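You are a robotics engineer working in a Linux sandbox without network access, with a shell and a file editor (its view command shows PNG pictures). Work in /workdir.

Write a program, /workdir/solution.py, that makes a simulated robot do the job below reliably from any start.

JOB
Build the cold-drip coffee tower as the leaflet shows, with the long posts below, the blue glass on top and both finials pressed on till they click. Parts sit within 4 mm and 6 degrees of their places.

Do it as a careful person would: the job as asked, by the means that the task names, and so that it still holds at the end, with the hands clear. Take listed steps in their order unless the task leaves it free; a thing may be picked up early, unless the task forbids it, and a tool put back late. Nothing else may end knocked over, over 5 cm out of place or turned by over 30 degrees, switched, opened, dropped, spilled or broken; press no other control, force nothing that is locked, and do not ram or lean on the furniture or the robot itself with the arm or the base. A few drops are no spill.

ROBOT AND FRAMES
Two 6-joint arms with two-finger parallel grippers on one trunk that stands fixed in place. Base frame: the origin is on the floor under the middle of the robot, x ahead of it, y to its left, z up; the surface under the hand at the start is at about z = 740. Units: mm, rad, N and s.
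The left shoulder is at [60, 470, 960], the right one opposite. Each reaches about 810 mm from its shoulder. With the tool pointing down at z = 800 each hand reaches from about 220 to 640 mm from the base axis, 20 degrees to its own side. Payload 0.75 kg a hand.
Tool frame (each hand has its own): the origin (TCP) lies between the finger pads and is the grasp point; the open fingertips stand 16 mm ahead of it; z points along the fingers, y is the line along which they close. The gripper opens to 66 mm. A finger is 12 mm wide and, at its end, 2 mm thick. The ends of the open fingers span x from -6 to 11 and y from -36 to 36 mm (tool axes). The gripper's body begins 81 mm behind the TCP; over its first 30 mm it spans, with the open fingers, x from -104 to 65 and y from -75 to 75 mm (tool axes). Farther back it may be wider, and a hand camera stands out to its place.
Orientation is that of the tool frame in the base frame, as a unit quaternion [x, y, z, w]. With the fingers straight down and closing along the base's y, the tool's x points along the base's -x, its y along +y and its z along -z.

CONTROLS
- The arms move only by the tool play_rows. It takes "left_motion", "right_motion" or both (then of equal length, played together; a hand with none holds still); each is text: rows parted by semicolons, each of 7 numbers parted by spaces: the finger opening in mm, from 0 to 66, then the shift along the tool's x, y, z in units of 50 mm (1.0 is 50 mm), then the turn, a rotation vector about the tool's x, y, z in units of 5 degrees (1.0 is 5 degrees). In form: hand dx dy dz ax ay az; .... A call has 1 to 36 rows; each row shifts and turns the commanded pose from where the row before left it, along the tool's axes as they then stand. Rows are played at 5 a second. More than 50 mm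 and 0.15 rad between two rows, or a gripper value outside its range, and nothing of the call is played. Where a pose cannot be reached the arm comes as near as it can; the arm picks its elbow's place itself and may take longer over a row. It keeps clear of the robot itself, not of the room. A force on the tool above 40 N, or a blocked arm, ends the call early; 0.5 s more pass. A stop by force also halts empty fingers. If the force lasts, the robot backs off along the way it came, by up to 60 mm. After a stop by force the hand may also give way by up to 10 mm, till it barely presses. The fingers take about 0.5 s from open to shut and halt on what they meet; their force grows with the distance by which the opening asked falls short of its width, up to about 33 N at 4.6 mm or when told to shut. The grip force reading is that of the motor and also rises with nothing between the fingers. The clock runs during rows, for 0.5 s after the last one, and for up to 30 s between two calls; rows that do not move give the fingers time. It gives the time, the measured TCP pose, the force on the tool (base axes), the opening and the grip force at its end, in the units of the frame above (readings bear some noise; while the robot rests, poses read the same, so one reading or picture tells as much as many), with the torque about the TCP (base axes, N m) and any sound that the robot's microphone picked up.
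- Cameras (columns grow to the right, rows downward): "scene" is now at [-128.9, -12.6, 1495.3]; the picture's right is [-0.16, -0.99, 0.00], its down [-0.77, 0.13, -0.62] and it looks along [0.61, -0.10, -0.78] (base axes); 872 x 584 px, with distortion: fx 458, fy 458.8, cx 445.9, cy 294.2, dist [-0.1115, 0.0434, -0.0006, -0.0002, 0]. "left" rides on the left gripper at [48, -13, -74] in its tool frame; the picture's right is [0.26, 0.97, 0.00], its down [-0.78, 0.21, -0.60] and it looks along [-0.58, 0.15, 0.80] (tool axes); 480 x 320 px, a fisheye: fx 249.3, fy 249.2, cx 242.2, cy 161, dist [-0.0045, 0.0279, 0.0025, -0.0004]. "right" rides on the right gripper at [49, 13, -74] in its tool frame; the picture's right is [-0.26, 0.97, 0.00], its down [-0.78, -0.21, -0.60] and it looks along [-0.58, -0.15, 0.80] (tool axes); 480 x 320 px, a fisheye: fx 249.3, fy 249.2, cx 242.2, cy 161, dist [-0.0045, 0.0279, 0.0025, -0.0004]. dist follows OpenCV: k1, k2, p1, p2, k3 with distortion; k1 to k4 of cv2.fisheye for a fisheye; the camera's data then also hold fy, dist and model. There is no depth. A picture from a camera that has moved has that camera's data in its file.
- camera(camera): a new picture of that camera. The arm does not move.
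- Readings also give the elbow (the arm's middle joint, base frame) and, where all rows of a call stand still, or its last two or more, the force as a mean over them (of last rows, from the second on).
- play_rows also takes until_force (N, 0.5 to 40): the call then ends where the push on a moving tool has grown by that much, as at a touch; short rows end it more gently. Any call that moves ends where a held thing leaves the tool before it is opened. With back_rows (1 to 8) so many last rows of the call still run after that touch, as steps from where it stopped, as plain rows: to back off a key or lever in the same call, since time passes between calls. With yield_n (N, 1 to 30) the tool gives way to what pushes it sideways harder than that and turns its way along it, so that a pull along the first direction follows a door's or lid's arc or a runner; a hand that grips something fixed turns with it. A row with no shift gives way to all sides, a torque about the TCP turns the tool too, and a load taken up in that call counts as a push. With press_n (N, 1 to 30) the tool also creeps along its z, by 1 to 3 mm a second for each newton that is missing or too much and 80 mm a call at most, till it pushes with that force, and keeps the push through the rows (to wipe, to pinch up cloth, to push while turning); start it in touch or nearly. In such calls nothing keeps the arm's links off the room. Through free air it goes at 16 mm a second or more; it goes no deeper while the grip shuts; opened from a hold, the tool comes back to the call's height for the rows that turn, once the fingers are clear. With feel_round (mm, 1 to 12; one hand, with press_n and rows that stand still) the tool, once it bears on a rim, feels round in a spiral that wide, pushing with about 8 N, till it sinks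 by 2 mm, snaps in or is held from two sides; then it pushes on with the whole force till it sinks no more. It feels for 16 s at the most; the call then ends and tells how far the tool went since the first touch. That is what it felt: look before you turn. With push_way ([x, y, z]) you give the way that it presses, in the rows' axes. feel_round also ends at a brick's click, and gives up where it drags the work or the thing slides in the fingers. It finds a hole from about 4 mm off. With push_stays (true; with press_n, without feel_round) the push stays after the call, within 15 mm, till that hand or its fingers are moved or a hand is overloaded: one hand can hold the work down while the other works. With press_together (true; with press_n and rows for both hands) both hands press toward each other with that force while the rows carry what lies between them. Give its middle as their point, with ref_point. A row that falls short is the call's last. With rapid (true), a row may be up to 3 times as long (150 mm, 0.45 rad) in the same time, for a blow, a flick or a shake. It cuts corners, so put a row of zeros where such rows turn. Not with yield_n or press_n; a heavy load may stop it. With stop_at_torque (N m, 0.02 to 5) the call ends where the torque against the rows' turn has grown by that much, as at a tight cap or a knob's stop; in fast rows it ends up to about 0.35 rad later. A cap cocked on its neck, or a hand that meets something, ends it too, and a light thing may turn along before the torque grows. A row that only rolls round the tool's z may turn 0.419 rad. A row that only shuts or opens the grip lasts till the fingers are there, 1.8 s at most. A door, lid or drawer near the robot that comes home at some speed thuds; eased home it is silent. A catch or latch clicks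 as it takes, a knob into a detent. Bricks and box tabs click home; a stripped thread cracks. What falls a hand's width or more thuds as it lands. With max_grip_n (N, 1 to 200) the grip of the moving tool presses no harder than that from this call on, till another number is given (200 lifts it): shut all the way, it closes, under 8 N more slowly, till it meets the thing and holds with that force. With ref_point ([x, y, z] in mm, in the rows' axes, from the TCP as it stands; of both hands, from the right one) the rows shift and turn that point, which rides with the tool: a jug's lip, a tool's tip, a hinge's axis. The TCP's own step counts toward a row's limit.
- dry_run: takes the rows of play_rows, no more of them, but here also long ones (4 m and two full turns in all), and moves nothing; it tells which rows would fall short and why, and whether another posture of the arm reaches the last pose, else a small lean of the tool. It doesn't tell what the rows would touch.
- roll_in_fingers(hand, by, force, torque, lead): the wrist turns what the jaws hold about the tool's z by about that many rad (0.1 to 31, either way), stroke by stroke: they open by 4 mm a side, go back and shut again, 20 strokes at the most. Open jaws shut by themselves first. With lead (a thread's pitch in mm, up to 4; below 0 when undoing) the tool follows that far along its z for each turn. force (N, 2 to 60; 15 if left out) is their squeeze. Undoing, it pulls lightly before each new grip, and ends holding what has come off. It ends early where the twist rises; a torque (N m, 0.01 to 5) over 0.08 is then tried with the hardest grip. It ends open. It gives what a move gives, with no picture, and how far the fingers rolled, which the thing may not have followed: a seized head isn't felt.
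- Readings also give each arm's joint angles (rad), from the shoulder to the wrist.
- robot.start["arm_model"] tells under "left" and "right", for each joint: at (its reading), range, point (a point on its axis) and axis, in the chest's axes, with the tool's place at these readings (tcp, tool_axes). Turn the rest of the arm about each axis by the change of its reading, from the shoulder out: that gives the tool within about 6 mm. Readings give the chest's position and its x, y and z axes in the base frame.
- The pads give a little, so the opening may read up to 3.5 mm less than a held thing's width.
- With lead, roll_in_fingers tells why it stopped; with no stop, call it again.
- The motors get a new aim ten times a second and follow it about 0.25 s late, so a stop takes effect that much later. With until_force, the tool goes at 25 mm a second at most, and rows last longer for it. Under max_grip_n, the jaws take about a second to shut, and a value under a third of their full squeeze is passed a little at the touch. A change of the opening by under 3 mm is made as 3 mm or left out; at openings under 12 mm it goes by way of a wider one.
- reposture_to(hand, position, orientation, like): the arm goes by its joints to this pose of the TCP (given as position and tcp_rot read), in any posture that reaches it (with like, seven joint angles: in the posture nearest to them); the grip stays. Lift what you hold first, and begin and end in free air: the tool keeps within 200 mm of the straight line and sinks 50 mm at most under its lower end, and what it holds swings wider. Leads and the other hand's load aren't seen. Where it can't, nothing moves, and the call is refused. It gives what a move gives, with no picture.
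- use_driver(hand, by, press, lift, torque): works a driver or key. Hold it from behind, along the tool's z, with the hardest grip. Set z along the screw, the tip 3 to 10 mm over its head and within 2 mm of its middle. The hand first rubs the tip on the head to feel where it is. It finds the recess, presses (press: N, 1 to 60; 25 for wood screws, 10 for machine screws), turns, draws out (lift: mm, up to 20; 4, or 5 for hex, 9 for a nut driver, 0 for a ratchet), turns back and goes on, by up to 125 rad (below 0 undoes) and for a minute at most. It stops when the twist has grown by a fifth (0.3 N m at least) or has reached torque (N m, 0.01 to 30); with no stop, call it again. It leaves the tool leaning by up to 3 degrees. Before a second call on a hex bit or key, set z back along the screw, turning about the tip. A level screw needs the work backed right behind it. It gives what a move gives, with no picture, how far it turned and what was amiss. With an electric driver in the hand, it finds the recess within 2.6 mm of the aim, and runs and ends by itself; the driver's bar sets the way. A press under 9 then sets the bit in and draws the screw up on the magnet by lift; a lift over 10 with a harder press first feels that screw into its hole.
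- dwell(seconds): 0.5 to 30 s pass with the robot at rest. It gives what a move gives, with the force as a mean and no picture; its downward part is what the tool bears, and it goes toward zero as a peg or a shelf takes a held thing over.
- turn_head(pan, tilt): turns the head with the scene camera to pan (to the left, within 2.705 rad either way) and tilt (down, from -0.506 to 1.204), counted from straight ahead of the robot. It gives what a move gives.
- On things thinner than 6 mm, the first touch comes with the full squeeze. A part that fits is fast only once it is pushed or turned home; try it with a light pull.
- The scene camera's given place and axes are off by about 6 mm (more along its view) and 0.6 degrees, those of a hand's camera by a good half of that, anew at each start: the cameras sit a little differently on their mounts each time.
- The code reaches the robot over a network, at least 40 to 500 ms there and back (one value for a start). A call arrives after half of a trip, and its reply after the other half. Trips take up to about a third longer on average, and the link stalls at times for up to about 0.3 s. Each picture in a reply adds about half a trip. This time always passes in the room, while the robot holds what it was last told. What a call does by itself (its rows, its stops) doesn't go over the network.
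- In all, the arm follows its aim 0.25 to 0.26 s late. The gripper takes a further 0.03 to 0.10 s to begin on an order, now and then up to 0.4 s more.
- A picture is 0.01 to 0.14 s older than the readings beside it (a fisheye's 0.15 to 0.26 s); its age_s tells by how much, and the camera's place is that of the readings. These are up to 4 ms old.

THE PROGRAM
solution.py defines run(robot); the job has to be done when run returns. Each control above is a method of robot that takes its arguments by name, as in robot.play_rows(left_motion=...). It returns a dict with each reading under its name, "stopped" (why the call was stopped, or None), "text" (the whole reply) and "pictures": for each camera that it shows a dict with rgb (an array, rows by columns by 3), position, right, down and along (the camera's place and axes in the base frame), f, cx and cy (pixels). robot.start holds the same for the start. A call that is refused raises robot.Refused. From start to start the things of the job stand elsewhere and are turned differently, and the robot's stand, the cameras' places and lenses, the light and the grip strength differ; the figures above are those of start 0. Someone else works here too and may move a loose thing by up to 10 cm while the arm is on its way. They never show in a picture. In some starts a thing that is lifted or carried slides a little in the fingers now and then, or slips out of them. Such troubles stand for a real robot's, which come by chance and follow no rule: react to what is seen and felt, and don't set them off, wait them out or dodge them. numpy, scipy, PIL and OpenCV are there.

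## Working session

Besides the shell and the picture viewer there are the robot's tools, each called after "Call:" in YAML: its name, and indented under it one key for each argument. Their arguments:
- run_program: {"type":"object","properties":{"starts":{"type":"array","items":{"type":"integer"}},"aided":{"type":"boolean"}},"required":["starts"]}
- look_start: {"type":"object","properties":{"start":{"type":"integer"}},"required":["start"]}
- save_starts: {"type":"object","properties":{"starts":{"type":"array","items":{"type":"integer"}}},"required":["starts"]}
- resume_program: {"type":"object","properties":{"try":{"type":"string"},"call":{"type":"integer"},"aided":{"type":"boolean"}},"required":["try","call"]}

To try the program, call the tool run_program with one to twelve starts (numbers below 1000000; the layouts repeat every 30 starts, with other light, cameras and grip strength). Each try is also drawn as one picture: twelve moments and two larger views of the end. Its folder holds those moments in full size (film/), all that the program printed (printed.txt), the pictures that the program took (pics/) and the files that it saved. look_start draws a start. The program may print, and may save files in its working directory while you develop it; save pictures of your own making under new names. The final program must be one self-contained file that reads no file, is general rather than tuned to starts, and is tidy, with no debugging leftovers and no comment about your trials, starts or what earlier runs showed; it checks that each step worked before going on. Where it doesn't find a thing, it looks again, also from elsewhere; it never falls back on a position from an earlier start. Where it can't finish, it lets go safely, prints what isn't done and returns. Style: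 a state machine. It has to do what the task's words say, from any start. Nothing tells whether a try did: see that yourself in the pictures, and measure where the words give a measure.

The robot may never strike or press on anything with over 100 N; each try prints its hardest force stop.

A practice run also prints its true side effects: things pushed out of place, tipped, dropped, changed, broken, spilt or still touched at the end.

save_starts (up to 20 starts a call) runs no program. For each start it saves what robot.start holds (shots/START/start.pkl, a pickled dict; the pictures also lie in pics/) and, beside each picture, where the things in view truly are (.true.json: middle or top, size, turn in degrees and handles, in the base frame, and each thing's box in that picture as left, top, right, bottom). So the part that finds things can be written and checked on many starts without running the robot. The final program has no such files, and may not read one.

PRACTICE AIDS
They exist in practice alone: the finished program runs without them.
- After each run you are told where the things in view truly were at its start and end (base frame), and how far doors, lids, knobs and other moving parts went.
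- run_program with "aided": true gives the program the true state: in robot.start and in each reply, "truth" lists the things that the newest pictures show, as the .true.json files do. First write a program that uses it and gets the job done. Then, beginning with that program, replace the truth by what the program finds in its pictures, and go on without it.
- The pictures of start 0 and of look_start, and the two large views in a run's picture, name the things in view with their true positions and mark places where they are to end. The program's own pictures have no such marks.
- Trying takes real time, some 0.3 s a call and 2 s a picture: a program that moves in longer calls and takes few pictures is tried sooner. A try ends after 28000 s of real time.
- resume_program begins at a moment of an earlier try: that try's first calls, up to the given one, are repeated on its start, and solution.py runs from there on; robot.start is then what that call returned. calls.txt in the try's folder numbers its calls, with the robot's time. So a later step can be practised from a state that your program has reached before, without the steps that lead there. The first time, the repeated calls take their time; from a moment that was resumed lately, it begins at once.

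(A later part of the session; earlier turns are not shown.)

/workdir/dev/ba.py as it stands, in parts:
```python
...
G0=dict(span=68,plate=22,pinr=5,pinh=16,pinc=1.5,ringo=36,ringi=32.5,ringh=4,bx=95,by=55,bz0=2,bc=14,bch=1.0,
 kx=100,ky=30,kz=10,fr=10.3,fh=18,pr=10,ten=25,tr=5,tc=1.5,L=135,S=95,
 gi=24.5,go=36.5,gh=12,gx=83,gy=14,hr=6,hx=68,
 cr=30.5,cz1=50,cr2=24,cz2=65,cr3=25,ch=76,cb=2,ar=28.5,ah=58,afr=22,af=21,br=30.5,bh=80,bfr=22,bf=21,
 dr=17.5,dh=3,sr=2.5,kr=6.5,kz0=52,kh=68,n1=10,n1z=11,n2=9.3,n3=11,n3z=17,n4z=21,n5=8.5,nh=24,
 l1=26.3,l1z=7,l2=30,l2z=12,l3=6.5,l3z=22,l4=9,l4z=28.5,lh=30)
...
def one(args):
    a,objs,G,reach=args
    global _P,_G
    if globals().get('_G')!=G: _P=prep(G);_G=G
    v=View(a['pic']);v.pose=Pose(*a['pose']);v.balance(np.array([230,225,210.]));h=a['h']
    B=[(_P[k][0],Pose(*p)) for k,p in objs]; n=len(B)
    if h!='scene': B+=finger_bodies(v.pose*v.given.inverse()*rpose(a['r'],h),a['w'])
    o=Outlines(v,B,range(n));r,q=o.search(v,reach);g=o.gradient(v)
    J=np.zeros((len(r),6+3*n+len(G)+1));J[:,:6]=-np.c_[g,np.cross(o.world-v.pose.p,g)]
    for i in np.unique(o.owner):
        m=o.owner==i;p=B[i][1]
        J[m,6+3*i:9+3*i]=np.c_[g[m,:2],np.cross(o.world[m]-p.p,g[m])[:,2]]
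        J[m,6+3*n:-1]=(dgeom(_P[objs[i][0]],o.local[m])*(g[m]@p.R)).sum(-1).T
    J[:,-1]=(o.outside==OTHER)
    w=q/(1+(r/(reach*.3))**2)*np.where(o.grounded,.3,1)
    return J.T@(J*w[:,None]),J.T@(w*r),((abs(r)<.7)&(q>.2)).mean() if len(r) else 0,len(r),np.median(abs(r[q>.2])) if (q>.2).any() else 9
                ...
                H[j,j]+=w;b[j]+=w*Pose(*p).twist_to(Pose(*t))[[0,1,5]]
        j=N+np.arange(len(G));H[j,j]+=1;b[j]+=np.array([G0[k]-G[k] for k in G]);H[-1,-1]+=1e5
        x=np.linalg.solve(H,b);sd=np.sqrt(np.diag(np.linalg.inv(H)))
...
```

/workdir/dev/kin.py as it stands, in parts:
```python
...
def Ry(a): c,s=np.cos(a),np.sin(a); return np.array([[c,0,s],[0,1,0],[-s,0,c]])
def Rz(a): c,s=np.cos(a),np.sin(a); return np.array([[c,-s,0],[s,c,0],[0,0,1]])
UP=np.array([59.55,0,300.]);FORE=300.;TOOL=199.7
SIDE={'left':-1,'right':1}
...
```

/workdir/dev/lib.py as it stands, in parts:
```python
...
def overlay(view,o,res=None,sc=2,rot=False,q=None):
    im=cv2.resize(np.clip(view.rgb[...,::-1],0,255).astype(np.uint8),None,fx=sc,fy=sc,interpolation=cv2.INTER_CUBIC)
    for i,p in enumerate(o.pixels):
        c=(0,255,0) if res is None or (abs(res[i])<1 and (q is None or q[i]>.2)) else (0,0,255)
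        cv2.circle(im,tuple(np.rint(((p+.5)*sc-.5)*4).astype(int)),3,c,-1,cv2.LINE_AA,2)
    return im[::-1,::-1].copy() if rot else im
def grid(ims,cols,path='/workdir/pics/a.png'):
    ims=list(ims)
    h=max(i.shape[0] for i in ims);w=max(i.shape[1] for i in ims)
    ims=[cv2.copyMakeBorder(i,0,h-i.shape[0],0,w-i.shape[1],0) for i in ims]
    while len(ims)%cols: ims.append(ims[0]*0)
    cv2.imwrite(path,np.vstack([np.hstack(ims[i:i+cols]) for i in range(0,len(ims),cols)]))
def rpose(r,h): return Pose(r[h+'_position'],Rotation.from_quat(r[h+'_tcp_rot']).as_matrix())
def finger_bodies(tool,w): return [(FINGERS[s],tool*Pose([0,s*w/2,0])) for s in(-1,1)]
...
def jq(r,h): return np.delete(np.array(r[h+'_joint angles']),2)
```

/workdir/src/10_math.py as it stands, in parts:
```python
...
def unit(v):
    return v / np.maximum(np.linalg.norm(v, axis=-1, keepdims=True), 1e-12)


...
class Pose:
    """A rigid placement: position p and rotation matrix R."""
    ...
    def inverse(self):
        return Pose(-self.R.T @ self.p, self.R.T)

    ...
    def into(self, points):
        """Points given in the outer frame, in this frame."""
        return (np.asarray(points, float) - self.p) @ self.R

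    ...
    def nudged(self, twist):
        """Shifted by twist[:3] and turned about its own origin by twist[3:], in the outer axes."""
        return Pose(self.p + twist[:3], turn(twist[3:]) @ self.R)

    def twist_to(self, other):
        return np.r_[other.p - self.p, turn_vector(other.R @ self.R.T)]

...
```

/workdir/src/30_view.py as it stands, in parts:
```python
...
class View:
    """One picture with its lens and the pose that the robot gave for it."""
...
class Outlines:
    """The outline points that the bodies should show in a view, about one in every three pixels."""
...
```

View /workdir/pics/a.png

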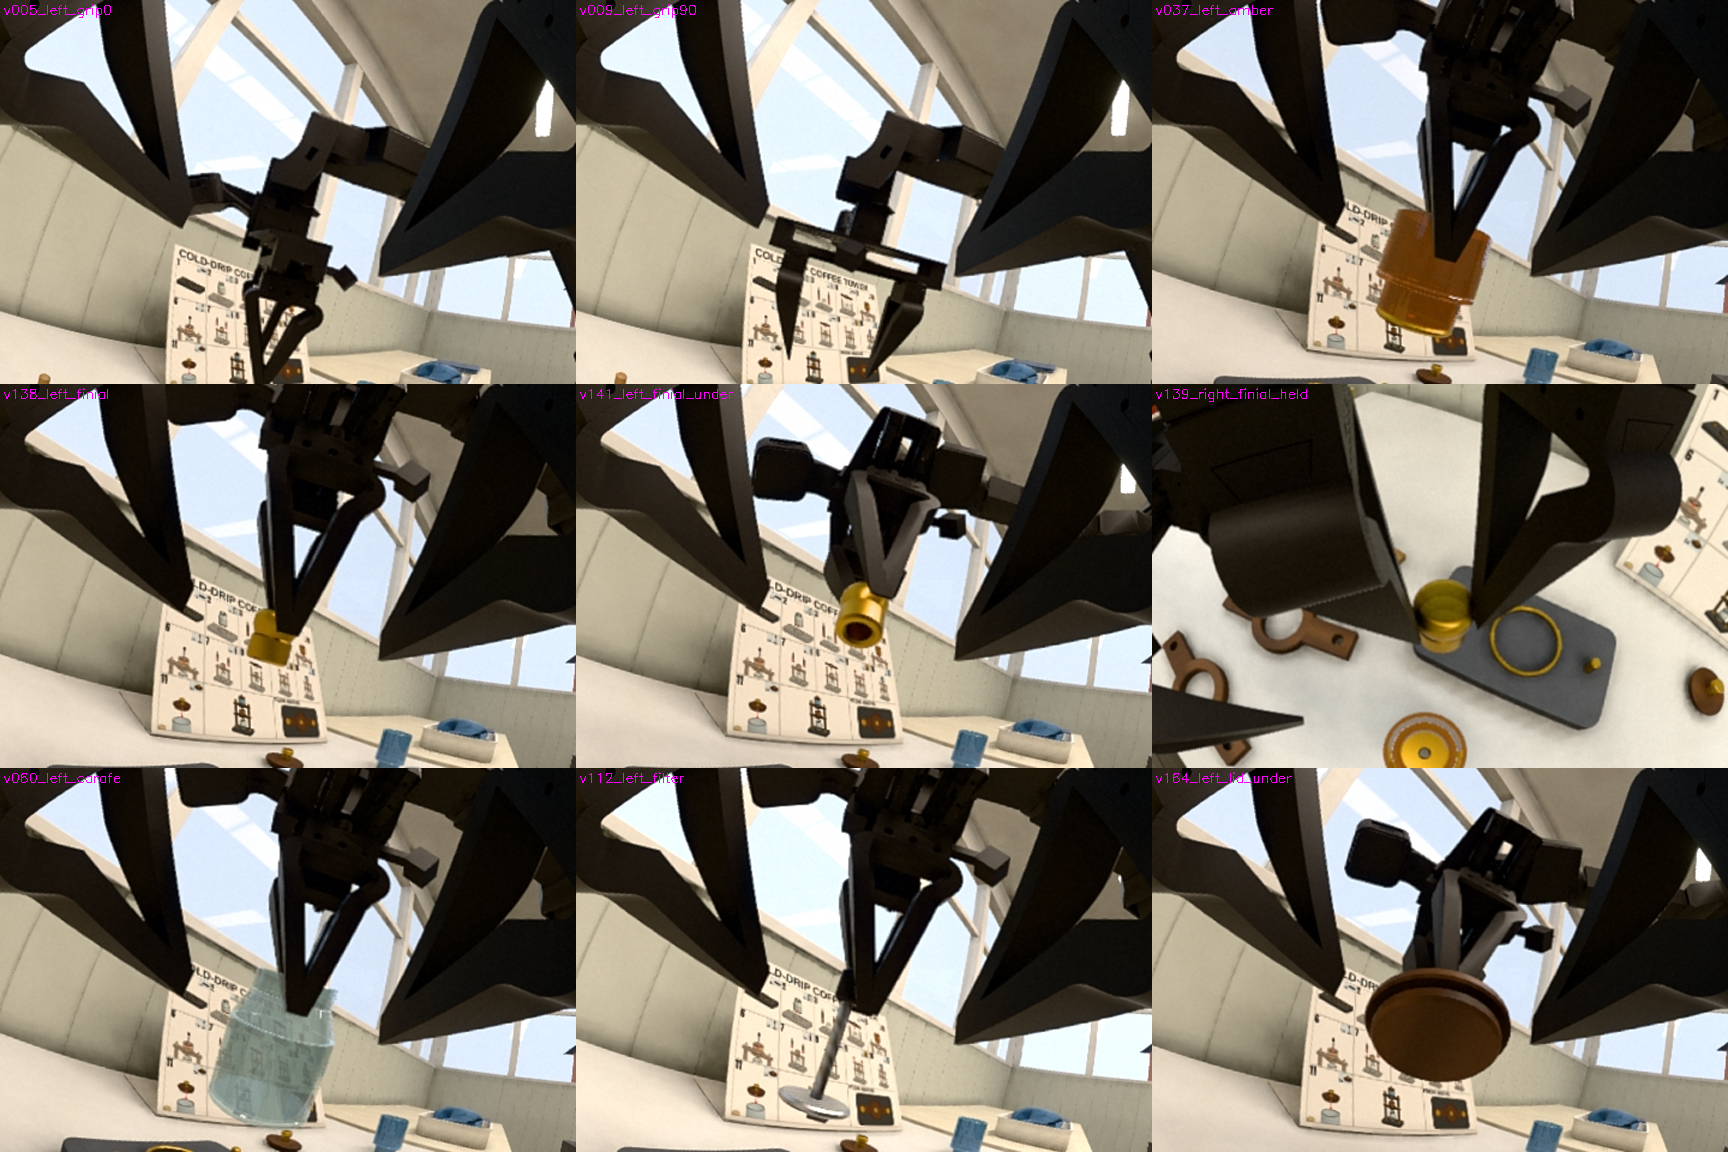

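```bash
cd /workdir/dev; export OMP_NUM_THREADS=1 OPENBLAS_NUM_THREADS=1
python3 - <<'E'
import re
s=open('ba.py').read()
s=s.replace("np.where(o.grounded,.3,1)","np.where(o.world[:,2]<742.5,.0,np.where(o.grounded,.5,1))")
s=s.replace("j=N+np.arange(len(G));H[j,j]+=1;b[j]+=np.array([G0[k]-G[k] for k in G]);H[-1,-1]+=1e5",
"j=N+np.arange(len(G));wg=np.array([3e4 if k in('L','S','ah','bh','ch','kh','nh','lh','gh') else 1 for k in G]);H[j,j]+=wg;b[j]+=wg*np.array([G0[k]-G[k] for k in G]);H[-1,-1]+=1e5")
open('ba.py','w').write(s)
E
cp ba.pkl ba_old.pkl; time python3 ba.py 3 3 2.5 2 2 2
```

```text
3.0 inl 0.8134235947928523 med 0.14357393980026245 bad 5
3.0 inl 0.7290205924286518 med 0.23569802939891815 bad 9
2.5 inl 0.7290909685642291 med 0.2354019582271576 bad 9
2.0 inl 0.7363514048468862 med 0.22019018232822418 bad 10
2.0 inl 0.7367439364068568 med 0.2208862230181694 bad 10
2.0 inl 0.7360340207925398 med 0.21471809595823288 bad 10
span=67.99(0.07) plate=20.42(0.10) pinr=4.72(0.05) pinh=16.97(0.45) pinc=0.69(0.48) ringo=34.55(0.05) ringi=31.85(0.05) ringh=6.69(0.11) bx=94.89(0.09) by=54.96(0.07) bz0=2.00(1.00) bc=15.32(0.24) bch=1.60(0.12) kx=99.79(0.09) ky=29.64(0.11) kz=9.44(0.13) fr=9.59(0.04) fh=21.76(0.11) pr=9.53(0.02) ten=23.20(0.13) tr=4.89(0.02) tc=1.41(0.12) L=135.00(0.01) S=95.00(0.01) gi=23.78(0.06) go=35.53(0.05) gh=12.00(0.01) gx=82.74(0.08) gy=13.90(0.05) hr=5.64(0.09) hx=68.04(0.13) cr=28.42(0.05) cz1=48.72(0.29) cr2=21.94(0.15) cz2=65.12(0.48) cr3=22.85(0.06) ch=76.00(0.01) cb=2.00(1.00) ar=27.50(0.07) ah=58.00(0.01) afr=20.67(0.21) af=21.05(0.30) br=28.93(0.06) bh=80.00(0.01) bfr=20.84(0.19) bf=20.26(0.22) dr=17.66(0.11) dh=3.16(0.21) sr=2.90(0.06) kr=6.69(0.05) kz0=53.92(0.20) kh=68.00(0.01) n1=9.67(0.07) n1z=10.87(0.93) n2=9.65(0.21) n3=10.55(0.06) n3z=17.87(0.60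) n4z=21.66(0.19) n5=8.64(0.14) nh=24.00(0.01) l1=26.27(0.95) l1z=7.90(0.33) l2=29.67(0.08) l2z=11.51(0.19) l3=6.52(0.25) l3z=22.90(0.49) l4=8.57(0.09) l4z=29.52(0.22) lh=30.00(0.01)
real	1m4.620s
user	2m2.017s
sys	0m3.534s
```

```bash
cd /workdir/dev; export OMP_NUM_THREADS=1 OPENBLAS_NUM_THREADS=1
cat > cal.py <<'E'
from lib import *
import kin
A,O,G=pickle.load(open('ba.pkl','rb'))
D=[dict(s=a['s'],h=a['h'],n=a['n'],q=jq(a['r'],a['h']),pose=a['pose'],C=a['C'],given=(lambda v:(v.given.p,v.given.R))(View(a['pic'])),tool=(lambda p:(p.p,p.R))(rpose(a['r'],a['h'])),N=a['N'],inl=a['inl']) for a in A if a['h']!='scene' and a['inl']>.55]
pickle.dump(D,open('cal.pkl','wb'));print(len(D))
E
python3 cal.py
cat > cal2.py <<'E'
from lib import *
from kin import Rz,Ry,SIDE
D=pickle.load(open('cal.pkl','rb'))
def chain(h,q):
    s=SIDE[h];p=np.array([60,-470*s,960.]);R=Rz(s*q[0]);P=[p,p];Ax=[s*UP,R[:,1]]
    R=R@Ry(q[1]);e=p+R@[59.55,0,300];P.append(e);Ax.append(R[:,1]);R=R@Ry(q[2]);w=e+R[:,2]*300;P.append(w);Ax.append(s*R[:,2])
    R=R@Rz(s*q[3]);P.append(w);Ax.append(R[:,1]);R=R@Ry(q[4]);P.append(w);Ax.append(s*R[:,2]);R=R@Rz(s*q[5])
    return np.array(P),np.array(Ax),Pose(w+R[:,2]*199.7,R)
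def grav(P,Ax,T):
    m=[(0.8,(P[1]+P[2])/2,1),(0.7,P[2]*.4+P[3]*.6,2),(0.9,T.out([-10,0,-120]),5)]
    return np.array([sum(k*9.81*np.cross(c-P[j],-UP)@Ax[j]/1000 for k,c,l in m if l>=j) for j in range(6)])
def feats(d,mode):
    P,Ax,T=chain(d['h'],d['q']);g=Pose(*d['given']);J=np.c_[np.cross(Ax,g.p-P),Ax].T;tau=grav(P,Ax,T)
    M=np.kron(np.eye(2),T.R);B=np.block([[np.eye(3),np.cross(np.eye(3),g.p-P[0]).T],[np.zeros((3,3)),np.eye(3)]])
    F=[(M,[4]*3+[.02]*3),(J,[.03]*6)]
    if 'g' in mode:F.append((J*tau,[.01,.01,.01,.03,.03,.03]))
    if 'b' in mode:F.append((B,[3]*3+[.01]*3))
    if 's' in mode:F.append((J*d['q'],[.02]*6))
    if 't' in mode:F+= [(J*np.sin(d['q']),[.02]*6),(J*np.cos(d['q']),[.02]*6)]
    if 'k' in mode:F.append((J*np.tanh(tau/.02),[.01]*6))
    if 'l' in mode:F.append((np.r_[np.c_[P[2]-P[1],P[3]-P[2]]/300,np.zeros((3,2))],[2,2]))
    return np.hstack([f for f,_ in F]),np.concatenate([s for _,s in F]),g.twist_to(Pose(*d['pose'])),J,tau
if __name__=='__main__':
  for mode in sys.argv[1:]:
    print('==',mode)
    for key in sorted({(d['s'],d['h']) for d in D}):
        X=[d for d in D if (d['s'],d['h'])==key];F=[feats(d,mode) for d in X];sig=F[0][1]
        W=[np.linalg.inv(d['C']*.3+np.diag([.3**2]*3+[.002**2]*3)) for d in X];w=np.ones(len(X))
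        for it in range(4):
            H=np.diag(sig**-2.)+sum(k*f[0].T@v@f[0] for f,v,k in zip(F,W,w));x=np.linalg.solve(H,sum(k*f[0].T@v@f[2] for f,v,k in zip(F,W,w)))
            R=np.array([f[2]-f[0]@x for f in F]);chi=np.array([r@v@r for r,v in zip(R,W)]);w=1/(1+chi/30)
        sc=np.array([1,1,1,1e3,1e3,1e3])
        print(key,len(X),'chi %.1f'%np.median(chi),'mad',(np.median(abs(R),0)*1.48*sc).round(1),'|',(x*np.where(sig<.5,1e3,1)).round(0 if 0 else 1) if len(sys.argv)==2 else '')
E
python3 cal2.py n g gb gs gk gl gt gbskl; python3 cal2.py g
```

```text
189
== n
(0, 'left') 26 chi 17.7 mad [0.6 1.5 1.2 2.1 2.  1.9] | 
(0, 'right') 22 chi 15.1 mad [0.9 1.7 0.9 3.2 3.4 1.9] | 
(3, 'left') 24 chi 3.4 mad [0.7 0.8 0.6 1.4 2.8 0.9] | 
(3, 'right') 19 chi 7.1 mad [1.  0.9 1.1 1.7 3.3 1.7] | 
(8, 'left') 26 chi 3.2 mad [0.5 0.5 0.4 0.8 1.9 1. ] | 
(8, 'right') 25 chi 3.2 mad [0.2 0.7 0.6 2.4 1.7 1.4] | 
(21, 'left') 25 chi 3.4 mad [0.4 0.4 0.7 1.  1.6 1.2] | 
(21, 'right') 22 chi 5.3 mad [0.7 0.6 0.9 3.  3.5 1.5] | 
== g
(0, 'left') 26 chi 13.9 mad [0.7 1.3 0.9 2.3 2.8 1.9] | 
(0, 'right') 22 chi 13.2 mad [0.8 1.5 0.8 2.5 3.1 1.6] | 
(3, 'left') 24 chi 3.2 mad [0.7 0.8 0.5 1.5 2.7 0.6] | 
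(3, 'right') 19 chi 7.9 mad [0.9 0.8 1.1 2.4 3.1 1.8] | 
(8, 'left') 26 chi 2.8 mad [0.4 0.5 0.3 0.9 2.  0.9] | 
(8, 'right') 25 chi 3.2 mad [0.3 0.6 0.6 2.7 2.  1.6] | 
(21, 'left') 25 chi 2.5 mad [0.4 0.5 0.5 1.3 2.5 1.1] | 
(21, 'right') 22 chi 5.1 mad [0.7 0.6 0.9 3.1 3.6 1.5] | 
== gb
(0, 'left') 26 chi 1.7 mad [0.3 0.4 0.4 0.9 1.3 1.8] | 
(0, 'right') 22 chi 2.5 mad [0.4 0.6 0.4 2.3 2.2 1.5] | 
(3, 'left') 24 chi 1.2 mad [0.3 0.4 0.5 1.5 2.8 0.7] | 
(3, 'right') 19 chi 2.8 mad [0.6 0.7 0.5 3.  2.4 1.4] | 
(8, 'left') 26 chi 2.4 mad [0.4 0.4 0.3 1.4 1.5 1. ] | 
(8, 'right') 25 chi 2.7 mad [0.5 0.7 0.4 2.3 1.6 1.5] | 
(21, 'left') 25 chi 1.5 mad [0.4 0.2 0.5 1.1 1.8 1.3] | 
(21, 'right') 22 chi 3.1 mad [0.6 0.5 0.7 2.  3.  1. ] | 
== gs
(0, 'left') 26 chi 8.1 mad [0.7 0.8 0.6 2.5 2.4 3.2] | 
(0, 'right') 22 chi 8.7 mad [0.4 1.  0.7 3.3 4.  3. ] | 
(3, 'left') 24 chi 2.2 mad [0.8 0.6 0.6 2.  2.8 0.7] | 
(3, 'right') 19 chi 5.9 mad [0.6 1.1 1.  2.1 3.7 1.3] | 
(8, 'left') 26 chi 2.4 mad [0.4 0.5 0.4 0.9 2.1 0.9] | 
(8, 'right') 25 chi 3.2 mad [0.3 0.7 0.6 2.3 1.8 1.5] | 
(21, 'left') 25 chi 2.2 mad [0.2 0.3 0.6 1.3 2.3 0.7] | 
(21, 'right') 22 chi 4.4 mad [0.5 0.5 0.8 3.4 3.5 1.2] | 
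== gk
(0, 'left') 26 chi 12.3 mad [0.7 1.4 0.9 2.1 2.6 1.5] | 
(0, 'right') 22 chi 13.2 mad [0.8 1.5 0.8 2.4 3.2 1.5] | 
(3, 'left') 24 chi 2.9 mad [0.7 0.8 0.5 1.7 2.9 0.7] | 
(3, 'right') 19 chi 8.0 mad [0.9 0.9 1.1 2.4 3.  1.9] | 
(8, 'left') 26 chi 3.0 mad [0.4 0.5 0.3 1.  2.1 0.7] | 
(8, 'right') 25 chi 3.4 mad [0.3 0.6 0.6 2.7 1.9 1.6] | 
(21, 'left') 25 chi 2.6 mad [0.4 0.5 0.5 1.3 2.4 1. ] | 
(21, 'right') 22 chi 5.0 mad [0.6 0.6 0.9 3.2 3.4 1.3] | 
== gl
(0, 'left') 26 chi 12.7 mad [0.7 1.6 0.6 1.9 3.2 2.1] | 
(0, 'right') 22 chi 12.8 mad [0.7 1.5 0.6 2.6 2.9 1.4] | 
(3, 'left') 24 chi 3.4 mad [0.6 0.7 0.5 1.5 2.6 0.6] | 
(3, 'right') 19 chi 7.6 mad [0.8 0.9 1.1 2.  2.9 2. ] | 
(8, 'left') 26 chi 3.0 mad [0.4 0.5 0.5 0.9 1.7 0.8] | 
(8, 'right') 25 chi 3.2 mad [0.3 0.7 0.6 2.8 2.  1.6] | 
(21, 'left') 25 chi 2.5 mad [0.4 0.5 0.5 1.  1.6 1.2] | 
(21, 'right') 22 chi 4.8 mad [0.6 0.5 0.8 2.7 3.6 1.4] | 
== gt
(0, 'left') 26 chi 7.2 mad [0.6 0.9 0.6 2.6 2.3 2.5] | 
(0, 'right') 22 chi 7.6 mad [0.4 1.1 0.6 3.1 4.3 2.9] | 
(3, 'left') 24 chi 2.1 mad [0.8 0.5 0.5 1.9 3.  0.8] | 
(3, 'right') 19 chi 5.1 mad [0.5 0.9 0.9 3.  3.1 1.7] | 
(8, 'left') 26 chi 2.0 mad [0.4 0.4 0.3 1.5 2.1 1. ] | 
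(8, 'right') 25 chi 3.5 mad [0.3 0.7 0.5 2.1 1.9 1.5] | 
(21, 'left') 25 chi 2.0 mad [0.2 0.3 0.6 1.4 2.2 0.9] | 
(21, 'right') 22 chi 4.0 mad [0.5 0.5 0.8 3.4 3.3 1.2] | 
== gbskl
(0, 'left') 26 chi 1.5 mad [0.2 0.4 0.3 0.9 1.  1.5] | 
(0, 'right') 22 chi 2.0 mad [0.3 0.7 0.3 2.3 1.8 1.3] | 
(3, 'left') 24 chi 1.3 mad [0.4 0.3 0.5 1.4 2.4 0.7] | 
(3, 'right') 19 chi 3.5 mad [0.4 0.8 0.3 3.4 2.1 1.1] | 
(8, 'left') 26 chi 1.5 mad [0.4 0.4 0.3 1.1 1.3 0.9] | 
(8, 'right') 25 chi 3.0 mad [0.4 0.6 0.4 1.6 1.1 2. ] | 
(21, 'left') 25 chi 1.1 mad [0.3 0.2 0.4 1.  1.3 0.8] | 
(21, 'right') 22 chi 2.7 mad [0.6 0.4 0.6 1.8 1.8 1. ] | 
== g
(0, 'left') 26 chi 13.9 mad [0.7 1.3 0.9 2.3 2.8 1.9] | [ -4.   -0.2   3.1  -1.6   1.9 -17.6   5.1  15.8   2.9 -34.8  25.2  48.    0.    0.1  -5.8 -12.8   9.7   1.3]
(0, 'right') 22 chi 13.2 mad [0.8 1.5 0.8 2.5 3.1 1.6] | [ -0.2   1.9  -3.9   1.6  -0.4 -19.8   3.7  14.7 -12.  -28.2  28.6 -22.4   0.   -0.7  -1.   -7.6  10.6  -0.7]
(3, 'left') 24 chi 3.2 mad [0.7 0.8 0.5 1.5 2.7 0.6] | [  0.2   2.9  -2.7   0.1  -2.5  -9.5 -14.3   3.9  -4.8  33.8  10.6   2.5   0.   -0.2   0.5  -5.2  -5.1  -1.7]
(3, 'right') 19 chi 7.9 mad [0.9 0.8 1.1 2.4 3.1 1.8] | [  1.4  -0.1  -4.   -3.1  -9.6 -18.3 -18.9  -5.    2.7  57.9   2.  -22.6   0.    0.1   0.2   1.2  -3.7  -1. ]
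(8, 'left') 26 chi 2.8 mad [0.4 0.5 0.3 0.9 2.  0.9] | [ -2.6  -1.1   0.9   0.9 -12.3   0.4  -7.8  -3.8  -0.3  26.5   3.7  15.9   0.    0.3   0.1  -0.8  -4.2  -3.3]
(8, 'right') 25 chi 3.2 mad [0.3 0.6 0.6 2.7 2.  1.6] | [ -2.5   0.6   4.1  -0.2   1.5 -11.5  -3.3  -4.5  11.3  13.4 -11.2 -19.3   0.    0.1  -1.3  -2.4  -1.4  -1.4]
(21, 'left') 25 chi 2.5 mad [0.4 0.5 0.5 1.3 2.5 1.1] | [ 0.5 -5.7  2.6  2.3  0.7 -7.1  0.3 -9.2  4.1  1.8 -2.4 23.3  0.   0.6 -0.5 -0.3  1.3  2.6]
(21, 'right') 22 chi 5.1 mad [0.7 0.6 0.9 3.1 3.6 1.5] | [ -1.9  -1.6  -4.6   4.3  -0.8  -6.3  -3.4  -3.2   7.6  14.4 -21.3 -19.1   0.   -0.    0.6   0.4  -1.   -0.7]
```

```bash
cd /workdir/dev; export OMP_NUM_THREADS=1 OPENBLAS_NUM_THREADS=1; python3 cal2.py b; python3 cal2.py gb; python3 cal2.py gbk
```

```text
== b
(0, 'left') 26 chi 1.7 mad [0.2 0.4 0.4 0.9 1.4 1.9] | [ -3.4  -0.6   3.7   0.8  -0.6 -20.4   8.3   6.7  -1.9 -34.   23.3  50.4   4.3  -1.1   0.    1.5  -5.2  -0.9]
(0, 'right') 22 chi 2.8 mad [0.4 0.6 0.4 2.4 2.3 1.4] | [  1.1   2.8  -4.7   3.6  -2.1 -15.    7.2  -1.3  -1.8 -26.7  27.  -23.7   5.5   0.7  -0.1  -2.5   1.9   0.8]
(3, 'left') 24 chi 1.3 mad [0.3 0.4 0.5 1.6 2.8 0.9] | [  0.2   3.1  -2.3  -0.7  -3.2  -7.3 -10.4   0.4   0.2  34.4  10.    7.1   1.7   0.5   0.2  -0.6  -0.5   1.2]
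(3, 'right') 19 chi 3.0 mad [0.5 0.8 0.7 3.6 3.9 1.5] | [  0.5   1.3  -3.6  -0.  -10.  -14.5 -15.9  -2.5   3.1  58.4  -1.  -26.5  -0.1  -2.3   1.1   2.6   3.1  -1.8]
(8, 'left') 26 chi 2.1 mad [0.4 0.4 0.4 1.5 1.7 1.2] | [ -3.2  -1.5   1.    0.4 -10.6  -3.2  -8.7   7.1  -6.8  26.4   3.7  10.3  -2.2   1.   -0.3  -4.2  -3.2   1. ]
(8, 'right') 25 chi 2.7 mad [0.5 0.7 0.4 1.5 1.6 1.3] | [ -2.8   0.7   4.1   2.    0.7 -10.9  -2.2  -1.7   6.   11.5 -11.6 -18.8   0.   -0.6   0.3   3.2   2.7  -0.2]
(21, 'left') 25 chi 1.6 mad [0.4 0.2 0.5 1.  1.2 1.3] | [ 0.1 -5.4  1.5  2.7  0.6 -4.  -1.7  1.3 -3.   2.  -3.  24.2 -2.2  0.3  0.   0.4 -0.2  0.2]
(21, 'right') 22 chi 3.4 mad [0.5 0.5 0.9 2.  2.8 1.1] | [ -2.5  -1.6  -5.1   2.6   2.7  -7.3  -3.8  12.1   3.8  15.6 -21.3 -19.2  -1.4  -1.4  -1.2   8.5 -10.7  -0.4]
== gb
(0, 'left') 26 chi 1.7 mad [0.3 0.4 0.4 0.9 1.3 1.8] | [ -3.4  -0.6   3.4   0.7   0.  -20.2   8.1   6.6  -1.7 -33.8  23.6  50.2   0.   -0.   -0.3  -3.9  -0.    0.7   4.1  -1.1  -0.3   1.9  -4.9  -0.9]
(0, 'right') 22 chi 2.5 mad [0.4 0.6 0.4 2.3 2.2 1.5] | [  1.1   2.8  -4.5   3.5  -2.7 -15.1   7.2  -1.1  -1.1 -26.6  26.6 -23.6   0.   -0.   -0.1   0.5   3.6  -1.6   5.4   0.7   0.3  -2.6   2.1   0.8]
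(3, 'left') 24 chi 1.2 mad [0.3 0.4 0.5 1.5 2.8 0.7] | [  0.3   3.   -2.4  -0.6  -2.7  -7.4 -10.4   1.1  -1.7  34.4   9.8   6.9   0.   -0.1   0.5  -3.7  -1.1   0.    1.7   0.5   0.1  -0.5  -0.5   1.2]
(3, 'right') 19 chi 2.8 mad [0.6 0.7 0.5 3.  2.4 1.4] | [  0.6   1.3  -4.3   0.8  -9.  -14.6 -15.2 -10.8   8.9  57.4   1.4 -25.5   0.    0.8  -1.5  -1.7  -3.2  -2.6   0.4  -2.2  -0.4   3.6   4.3  -1.7]
(8, 'left') 26 chi 2.4 mad [0.4 0.4 0.3 1.4 1.5 1. ] | [ -3.2  -1.5   0.6   0.3 -10.   -3.4  -8.8   5.5  -3.4  26.4   4.9   9.9   0.    0.1  -1.2  -3.8  -2.   -3.1  -2.2   1.   -1.   -3.9  -2.6   1. ]
(8, 'right') 25 chi 2.7 mad [0.5 0.7 0.4 2.3 1.6 1.5] | [ -2.7   0.8   3.5   1.9   2.9 -10.8  -2.   -4.8  12.7  11.1  -9.5 -18.5   0.    0.5  -2.5  -6.6  -4.    2.   -0.   -0.8  -1.1   4.1   2.3  -0.2]
(21, 'left') 25 chi 1.5 mad [0.4 0.2 0.5 1.1 1.8 1.3] | [ 0.1 -5.4  1.5  2.7  0.7 -4.1 -1.7 -0.4 -3.2  2.  -3.1 24.1  0.   0.1  0.2 -0.9  0.6  0.8 -2.   0.2 -0.2  0.5 -0.   0.2]
(21, 'right') 22 chi 3.1 mad [0.6 0.5 0.7 2.  3.  1. ] | [ -2.5  -1.5  -5.    2.8   2.3  -7.2  -4.   15.6   6.2  16.  -20.4 -19.8   0.   -0.1  -1.2   2.   -3.1   0.4  -1.7  -1.7  -0.9   9.2 -11.5  -0.4]
== gbk
(0, 'left') 26 chi 1.8 mad [0.3 0.4 0.4 0.9 1.3 1.8] | [ -3.4  -0.6   3.4   0.7   0.1 -20.2   8.1   5.8  -1.5 -33.8  23.7  50.2   0.   -0.   -0.3  -3.6   0.    0.1   4.1  -1.1  -0.4   1.9  -4.9  -0.9   0.    0.6  -0.2  -0.1  -0.    0.4]
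(0, 'right') 22 chi 2.6 mad [0.4 0.6 0.4 2.4 2.2 1.4] | [  1.1   2.8  -4.4   3.6  -2.5 -14.9   7.3  -1.1  -1.2 -26.7  26.6 -23.7   0.   -0.   -0.1  -0.4   5.1  -0.2   5.5   0.7   0.3  -2.6   2.1   0.8   0.   -0.1  -0.1   0.1  -0.5  -1.2]
(3, 'left') 24 chi 1.2 mad [0.3 0.4 0.5 1.4 2.8 0.7] | [  0.3   3.   -2.4  -0.6  -2.6  -7.5 -10.4   1.1  -1.3  34.5   9.7   6.8   0.   -0.1   0.5  -2.5  -1.4  -0.    1.7   0.5   0.1  -0.7  -0.8   1.2   0.    0.1  -0.1  -0.3   0.2   0. ]
(3, 'right') 19 chi 2.8 mad [0.5 0.7 0.5 3.3 2.6 1.2] | [  0.5   1.3  -4.3   0.7  -8.9 -14.5 -15.3  -9.7   7.9  57.4   1.3 -25.5   0.    0.8  -1.5  -0.3  -4.3  -0.4   0.4  -2.2  -0.5   3.5   4.4  -1.7   0.   -1.1   0.9  -0.4   0.2  -2.2]
(8, 'left') 26 chi 2.2 mad [0.4 0.5 0.3 1.5 1.3 1. ] | [-3.1 -1.5  0.6  0.3 -9.6 -3.4 -8.7  4.5 -3.  26.4  0.7 10.1  0.   0.2 -1.3 -1.8 -2.4 -0.2 -2.1  1.  -1.1 -3.9 -2.6  1.   0.   0.5 -0.3 -0.7  4.3 -1.1]
(8, 'right') 25 chi 2.9 mad [0.5 0.7 0.4 1.9 1.4 1.6] | [ -2.7   0.8   3.5   1.8   3.2 -10.6  -2.   -4.3  11.4  10.8  -8.4 -18.6   0.    0.5  -2.6  -6.4  -0.2   0.1  -0.1  -0.8  -1.1   4.4   2.3  -0.2   0.   -0.5   1.3  -0.3  -1.9   0.8]
(21, 'left') 25 chi 1.5 mad [0.4 0.2 0.5 0.9 1.8 1.3] | [ 0.1 -5.4  1.4  2.7  0.8 -4.1 -1.8 -0.4 -3.4  2.1 -2.6 24.   0.   0.1  0.4 -2.8  1.4 -0.  -2.1  0.2 -0.3  0.6 -0.   0.2  0.  -0.  -0.4  0.2 -0.6  0.7]
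(21, 'right') 22 chi 3.1 mad [0.6 0.4 0.7 2.  2.7 0.9] | [ -2.4  -1.5  -5.    2.8   2.7  -7.1  -4.   13.7   6.1  15.9 -20.2 -19.8   0.   -0.   -1.5   5.7  -2.7   0.1  -1.7  -1.7  -0.9   9.2 -11.4  -0.4   0.    1.5   0.7  -0.8  -0.3   0.3]
```

```bash
cd /workdir/dev; export OMP_NUM_THREADS=1 OPENBLAS_NUM_THREADS=1
cat > fing.py <<'E'
from lib import *
import cal2
D=cal2.D
def mounts():
    out={}
    for key in sorted({(d['s'],d['h']) for d in D}):
        X=[d for d in D if (d['s'],d['h'])==key];F=[cal2.feats(d,'b') for d in X];sig=F[0][1].copy();sig[3:6]=.004
        W=[np.linalg.inv(d['C']*.3+np.diag([.3**2]*3+[.002**2]*3)) for d in X];w=np.ones(len(X))
        for it in range(4):
            H=np.diag(sig**-2.)+sum(k*f[0].T@v@f[0] for f,v,k in zip(F,W,w));x=np.linalg.solve(H,sum(k*f[0].T@v@f[2] for f,v,k in zip(F,W,w)))
            R=np.array([f[2]-f[0]@x for f in F]);chi=np.array([r@v@r for r,v in zip(R,W)]);w=1/(1+chi/30)
        m=Pose(*X[0]['tool']).inverse()*Pose(*X[0]['given'])
        out[key]=(m.nudged(x[:6]),np.linalg.inv(H)[:6,:6])
    return out
if __name__=='__main__':
    M=mounts();A,O,G=pickle.load(open('ba.pkl','rb'));ims=[];S={}
    for key,(m,C) in M.items():
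        print(key,m.p,np.sqrt(np.diag(C)))
        for w in (66,20):
            X=[a for a in A if (a['s'],a['h'])==key and abs(a['w']-w)<3]
            v=View(X[0]['pic']);v.rgb=np.percentile([a['pic']['rgb'] for a in X],90,axis=0).astype(np.float32);v.pose=m
            S[key,w]=(dict(X[0]['pic'],rgb=v.rgb),np.mean([a['w'] for a in X]),(m.p,m.R),C)
            if key[0] in(0,) :
                v.rgb=255*(v.rgb/255)**.55
                o=Outlines(v,finger_bodies(Pose(),X[0]['w']));ims.append(overlay(v,o,sc=2)); print([a['w'] for a in X])
    pickle.dump(S,open('fing.pkl','wb'));grid(ims,2)
E
python3 fing.py
```

```text
(0, 'left') [ 45.44 -13.4  -70.26] [0.19 0.24 0.37 0.   0.   0.  ]
[65.7, 65.7, 65.7, 65.7, 65.9, 65.9, 65.9, 65.9, 66.0, 66.0, 66.0, 66.0, 66.0, 66.0, 66.0, 66.0, 66.0, 66.0, 66.0, 66.0]
[19.7, 20.0, 20.2, 20.3, 20.0, 20.0]
(0, 'right') [ 49.4   17.78 -79.12] [0.22 0.27 0.43 0.   0.   0.  ]
[66.0, 66.0, 66.0, 66.0, 66.0, 66.0, 66.0, 66.0, 66.0, 66.0, 66.0, 66.0, 66.0, 66.0, 66.0, 66.0, 66.0, 66.0, 66.0]
[20.0, 19.9, 20.3, 20.0, 20.1]
(3, 'left') [ 49.27  -8.77 -75.96] [0.2  0.27 0.42 0.   0.   0.  ]
(3, 'right') [ 48.43  13.81 -77.58] [0.31 0.33 0.62 0.   0.   0.  ]
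(8, 'left') [ 45.21 -13.75 -72.66] [0.19 0.26 0.38 0.   0.   0.  ]
(8, 'right') [ 46.38  13.17 -70.44] [0.2  0.24 0.38 0.   0.   0.  ]
(21, 'left') [ 48.07 -17.76 -72.08] [0.17 0.24 0.42 0.   0.   0.  ]
(21, 'right') [ 47.62  12.12 -79.21] [0.21 0.28 0.52 0.   0.   0.  ]
```

View /workdir/pics/a.png

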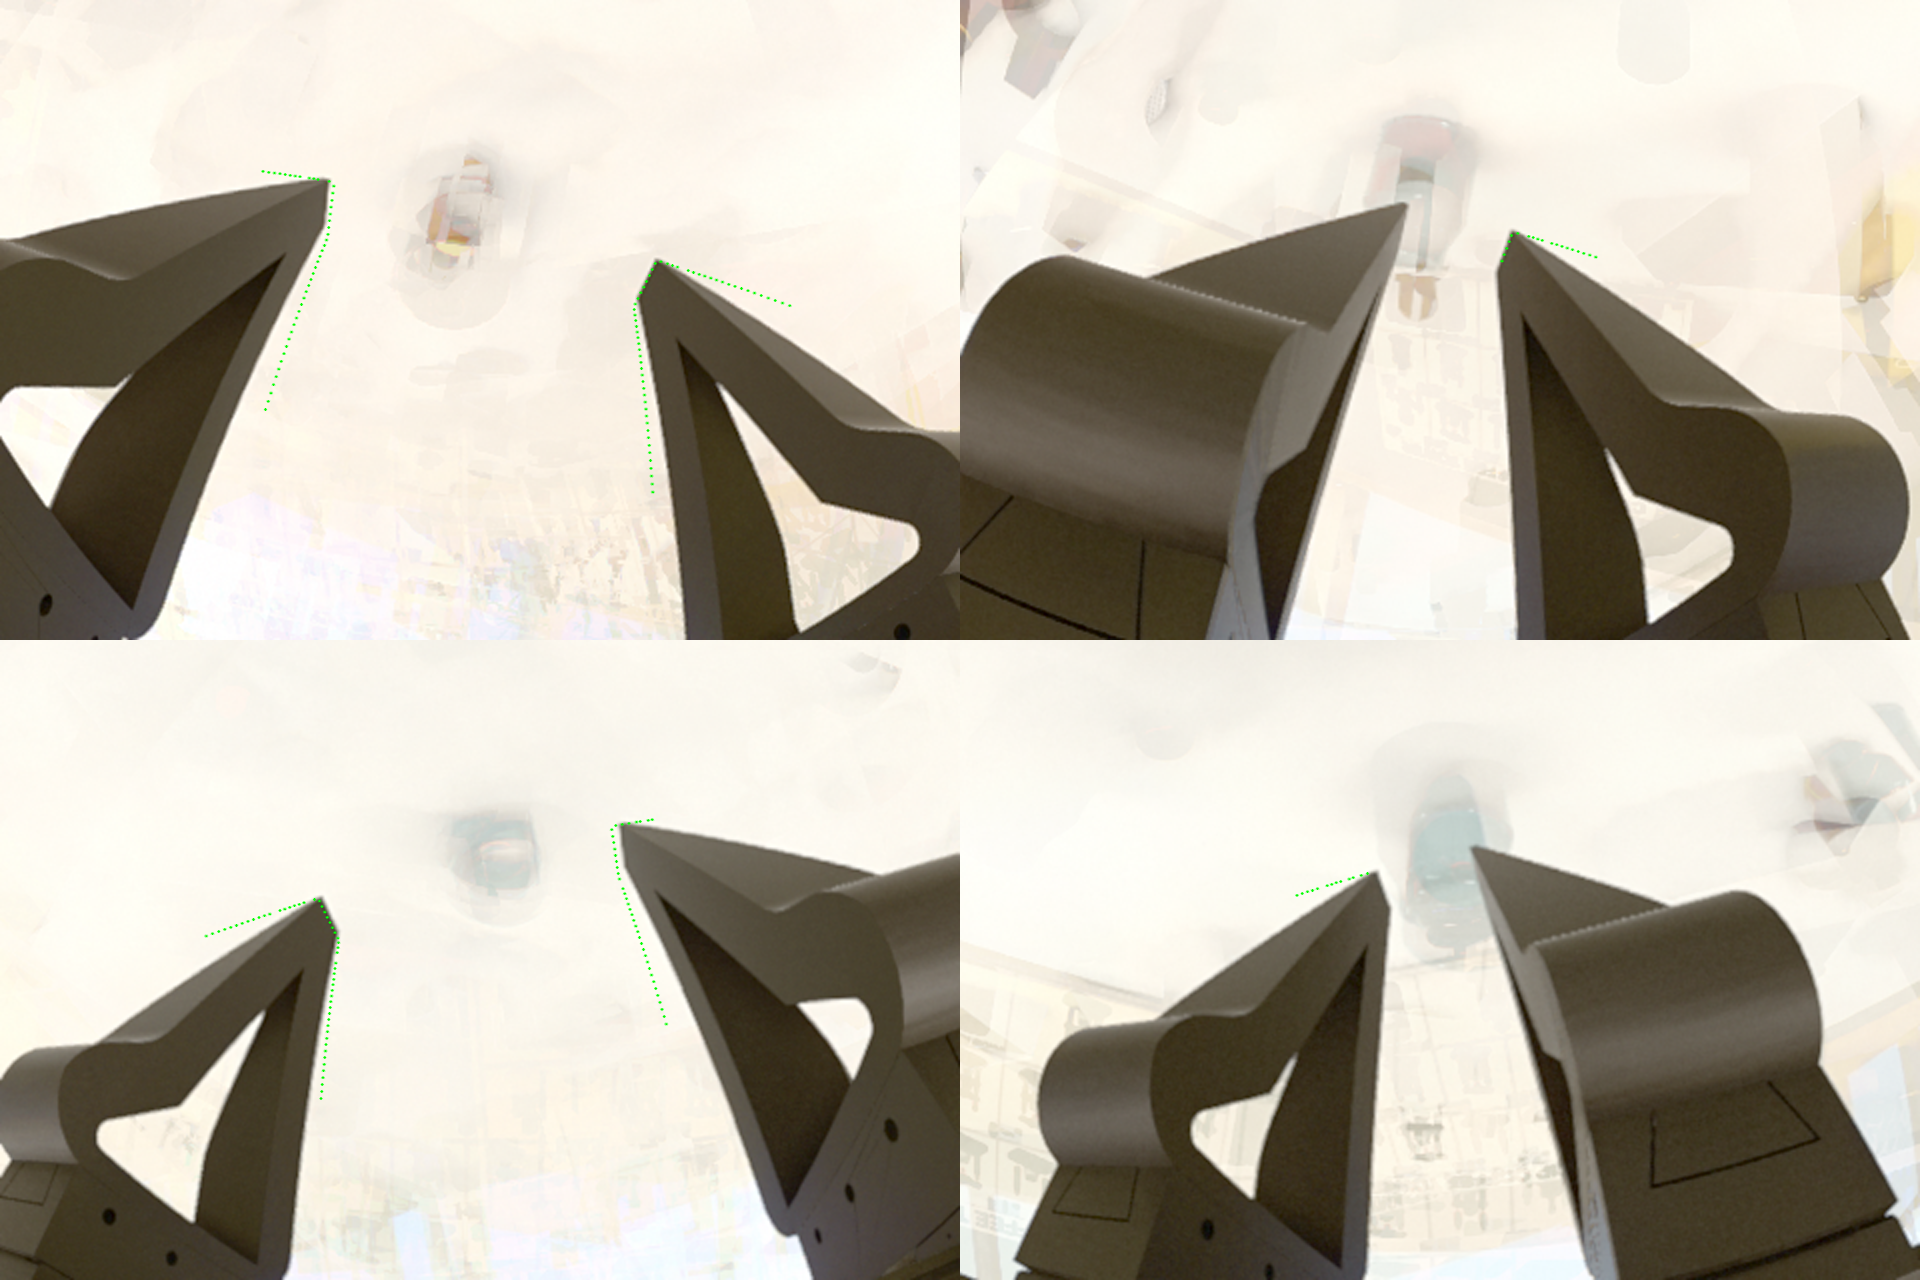

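```bash
cd /workdir/dev; export OMP_NUM_THREADS=1 OPENBLAS_NUM_THREADS=1
cat > fing2.py <<'E'
from lib import *
from scipy.optimize import least_squares
from scipy import ndimage
S=pickle.load(open('fing.pkl','rb'))
P0=dict(x0=-4,x1=8,y0=0,t=2,zt=16,xa=-17,xb=22,y1=0,y1b=0,ya=11,yb=11,kx=22,kz=-46,kr=12,ky0=0,ky1=26,ky2=26,rx0=-25,rx1=27,ry0=0,ry1=26,rx2=-22,ry2=18,rz2=-40)
def blocks(p):
    g=type('g',(),p)
    tip=[(x,y,g.zt) for x in(g.x0,g.x1) for y in(g.y0,g.y0+g.t)]+[(g.xa,g.y1,-25),(g.xb,g.y1b,-25),(g.xa,g.ya,-25),(g.xb,g.yb,-25)]
    a=np.linspace(0,2*np.pi,20,endpoint=False)
    kn=[(g.kx+g.kr*np.cos(t),y,g.kz+g.kr*np.sin(t)) for t in a for y in(g.ky0,(g.ky1+g.ky2)/2+(g.ky1-g.ky2)/2*np.sin(t))]
    root=[(g.xa,g.y1,-25),(g.xb,g.y1b,-25),(g.xa,g.ya,-25),(g.xb,g.yb,-25),(g.rx2,g.ry0,g.rz2),(g.rx2,g.ry2,g.rz2)]+[(x,y,-75) for x in(g.rx0,g.rx1) for y in(g.ry0,g.ry1)]
    return [np.array(b,float) for b in(tip,kn,root)]
obs=[]
for (key,w),(pic,wm,m,C) in S.items():
    g=pic['rgb'].mean(2);g=cv2.resize(g,None,fx=4,fy=4,interpolation=cv2.INTER_CUBIC)
    bg=cv2.dilate(g,np.ones((21,21)));fg=cv2.erode(g,np.ones((21,21)))
    mask=(g<np.where(bg-fg>70,(bg+fg)/2,110))
    l,n=ndimage.label(mask);mask=np.isin(l,[i+1 for i,s in enumerate(np.bincount(l.ravel())[1:]) if s>60000])
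    l,n=ndimage.label(~mask);mask=l!=np.bincount(l.ravel())[1:].argmax()+1
    c=np.vstack([c[:,0] for c in cv2.findContours(mask.astype(np.uint8),cv2.RETR_LIST,cv2.CHAIN_APPROX_NONE)[0]])[::16]
    c=(c+.5)/4-.5;c=c[(c>4).all(1)&(c<[475,300]).all(1)]
    K=np.array([[pic['f'],0,pic['cx']],[0,pic['fy'],pic['cy']],[0,0,1]]);u=cv2.fisheye.undistortPoints(c[None].astype(float),K,np.array(pic['dist'][:4],float))[0]
    obs.append((key,wm,unit(np.c_[u,np.ones(len(u))]),c,pic))
keys=sorted({k for k,_ in S});M0={k:Pose(*S[k,66][2]) for k in keys};L={k:np.linalg.cholesky(np.linalg.inv(S[k,66][3]*2)).T for k in keys}
def sd(B,cam,w,rays):
    out=[]
    for s in(-1,1):
        for b in B:
            X=unit(cam.into(b*[1,s,1]+[0,s*w/2,0]));c=unit(X.mean(0));e1=unit(np.cross(c,[1,.1,0]));e2=np.cross(c,e1)
            h=ConvexHull(np.c_[X@e1,X@e2]/(X@c)[:,None]).vertices;N=unit(np.cross(X[np.roll(h,-1)],X[h]))
            out.append((rays@N.T).max(1)*249)
    out=np.array(out);return out.min(0),out.argmin(0)%3
def res(x):
    p=dict(zip(P0,x));B=blocks(p);r=[(x[:len(P0)]-list(P0.values()))/10]
    for i,k in enumerate(keys): r.append(L[k]@x[len(P0)+6*i:][:6])
    for key,w,rays,c,_ in obs:
        d,k=sd(B,M0[key].nudged(x[len(P0)+6*keys.index(key):][:6]),w,rays);r.append(np.sign(d)*np.sqrt(np.log1p((d/sc)**2))*np.array([.7,.2,.2])[k])
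    return np.concatenate(r)
x=np.r_[list(P0.values()),np.zeros(48)].astype(float)
for sc in (8,2,.7): x=least_squares(res,x,x_scale=np.r_[np.ones(len(P0)),np.tile([1,1,1,.003,.003,.003],8)],max_nfev=15).x
p=dict(zip(P0,x.round(2).tolist()));print(p);print(x[len(P0):].reshape(-1,6)*[1,1,1,1e3,1e3,1e3])
ims=[]
for key,w,rays,c,pic in obs:
    d,k=sd(blocks(p),M0[key].nudged(x[len(P0)+6*keys.index(key):][:6]),w,rays);print(key,round(w),[np.round(np.percentile(d[k==i],[10,50,90]),1) for i in range(3) if (k==i).any()])
    im=cv2.resize(pic['rgb'].astype(np.uint8),None,fx=1,fy=1)
    for q,e,kk in zip(c,d,k): cv2.circle(im,tuple(q.astype(int)),1,[(0,200,0),(200,200,0),(0,200,200)][kk] if abs(e)<.7 else (0,0,255) if e>0 else (255,0,0),-1)
    ims.append(im)
grid(ims[:6],3)
E
time python3 fing2.py
```

```text
{'x0': -1.45, 'x1': 8.29, 'y0': 0.1, 't': 1.72, 'zt': 15.21, 'xa': -16.17, 'xb': 16.38, 'y1': 4.26, 'y1b': 3.81, 'ya': 10.95, 'yb': 19.49, 'kx': 17.59, 'kz': -50.33, 'kr': 9.81, 'ky0': 7.16, 'ky1': 26.02, 'ky2': 26.27, 'rx0': -34.04, 'rx1': 20.67, 'ry0': 9.2, 'ry1': 28.07, 'rx2': -26.14, 'ry2': 18.0, 'rz2': -39.06}
[[ 0.05  0.49 -0.6  -0.3  -0.4  -0.45]
 [ 0.05 -1.36 -0.31 -0.08 -0.1   0.17]
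 [-0.12 -0.9   0.29 -0.21  0.8   0.44]
 [ 0.11  1.2   0.12  0.01  0.27  1.86]
 [ 0.11 -1.01  0.08  0.26  0.52 -2.19]
 [-0.29  0.58  0.68 -0.79  0.46 -1.21]
 [ 0.8  -0.31  0.03 -0.36 -0.19  3.3 ]
 [-0.92 -0.99  0.62  0.28 -0.53 -1.87]]
(0, 'left') 66 [array([-0.1,  0.1,  0.3]), array([-2.3, -0.8,  2.8]), array([-0.1,  0.3,  3. ])]
(0, 'left') 20 [array([-0.2,  0.1,  0.4]), array([-1.9,  0.4,  1.3]), array([0.1, 0.4, 3.5])]
(0, 'right') 66 [array([-0.2, -0. ,  0.2]), array([-2.7, -1. ,  1. ]), array([-0.3, -0. ,  1.6])]
(0, 'right') 20 [array([-0.5, -0. ,  0.3]), array([-1.4,  0. ,  4.3]), array([-5.2, -0.1,  2.3])]
(3, 'left') 66 [array([-0.3, -0. ,  0.2]), array([-1.5,  0.1,  2.5]), array([-0.3,  0.3,  2.8])]
(3, 'left') 20 [array([-0.2,  0. ,  0.4]), array([-0.8, -0. ,  1.1]), array([-0.2,  0.8,  3.1])]
(3, 'right') 66 [array([-0.2,  0. ,  0.3]), array([-1.7,  0.1,  2.2]), array([-0.3,  0.1,  1.6])]
(3, 'right') 20 [array([-0.5, -0.2,  0.1]), array([-1.4,  0.1,  1.6]), array([-3. , -0.4,  2.4])]
(8, 'left') 66 [array([-0.2, -0. ,  0.3]), array([-2.8, -1.3,  3.1]), array([-0.2,  0.4,  2.2])]
(8, 'left') 20 [array([-0.5, -0.2,  0.1]), array([-1.5, -0.6,  1. ]), array([-0.9, -0.5,  2.9])]
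(8, 'right') 66 [array([-0.3,  0. ,  0.2]), array([-1.4, -0.1,  4.8]), array([-0.3,  0.2,  3.7])]
(8, 'right') 20 [array([-0.3, -0.1,  0.2]), array([-1.4,  0.4,  2. ]), array([-0.2, -0. ,  4.5])]
(21, 'left') 66 [array([-0.1,  0.1,  0.5]), array([-0.4,  0.2,  3.3]), array([0.2, 0.6, 3.5])]
(21, 'left') 20 [array([-0.3, -0. ,  1.3]), array([-1.5, -0.1,  1.5]), array([-0.3,  0.1,  3.2])]
(21, 'right') 66 [array([-0.3, -0.1,  0.2]), array([-3. , -1.1,  1. ]), array([-1.7, -0.1,  1.1])]
(21, 'right') 20 [array([-0.2,  0. ,  0.3]), array([-1.4,  0.4,  4. ]), array([-1.3,  0.1,  3.8])]
real	0m53.881s
user	0m53.368s
sys	0m0.488s
```

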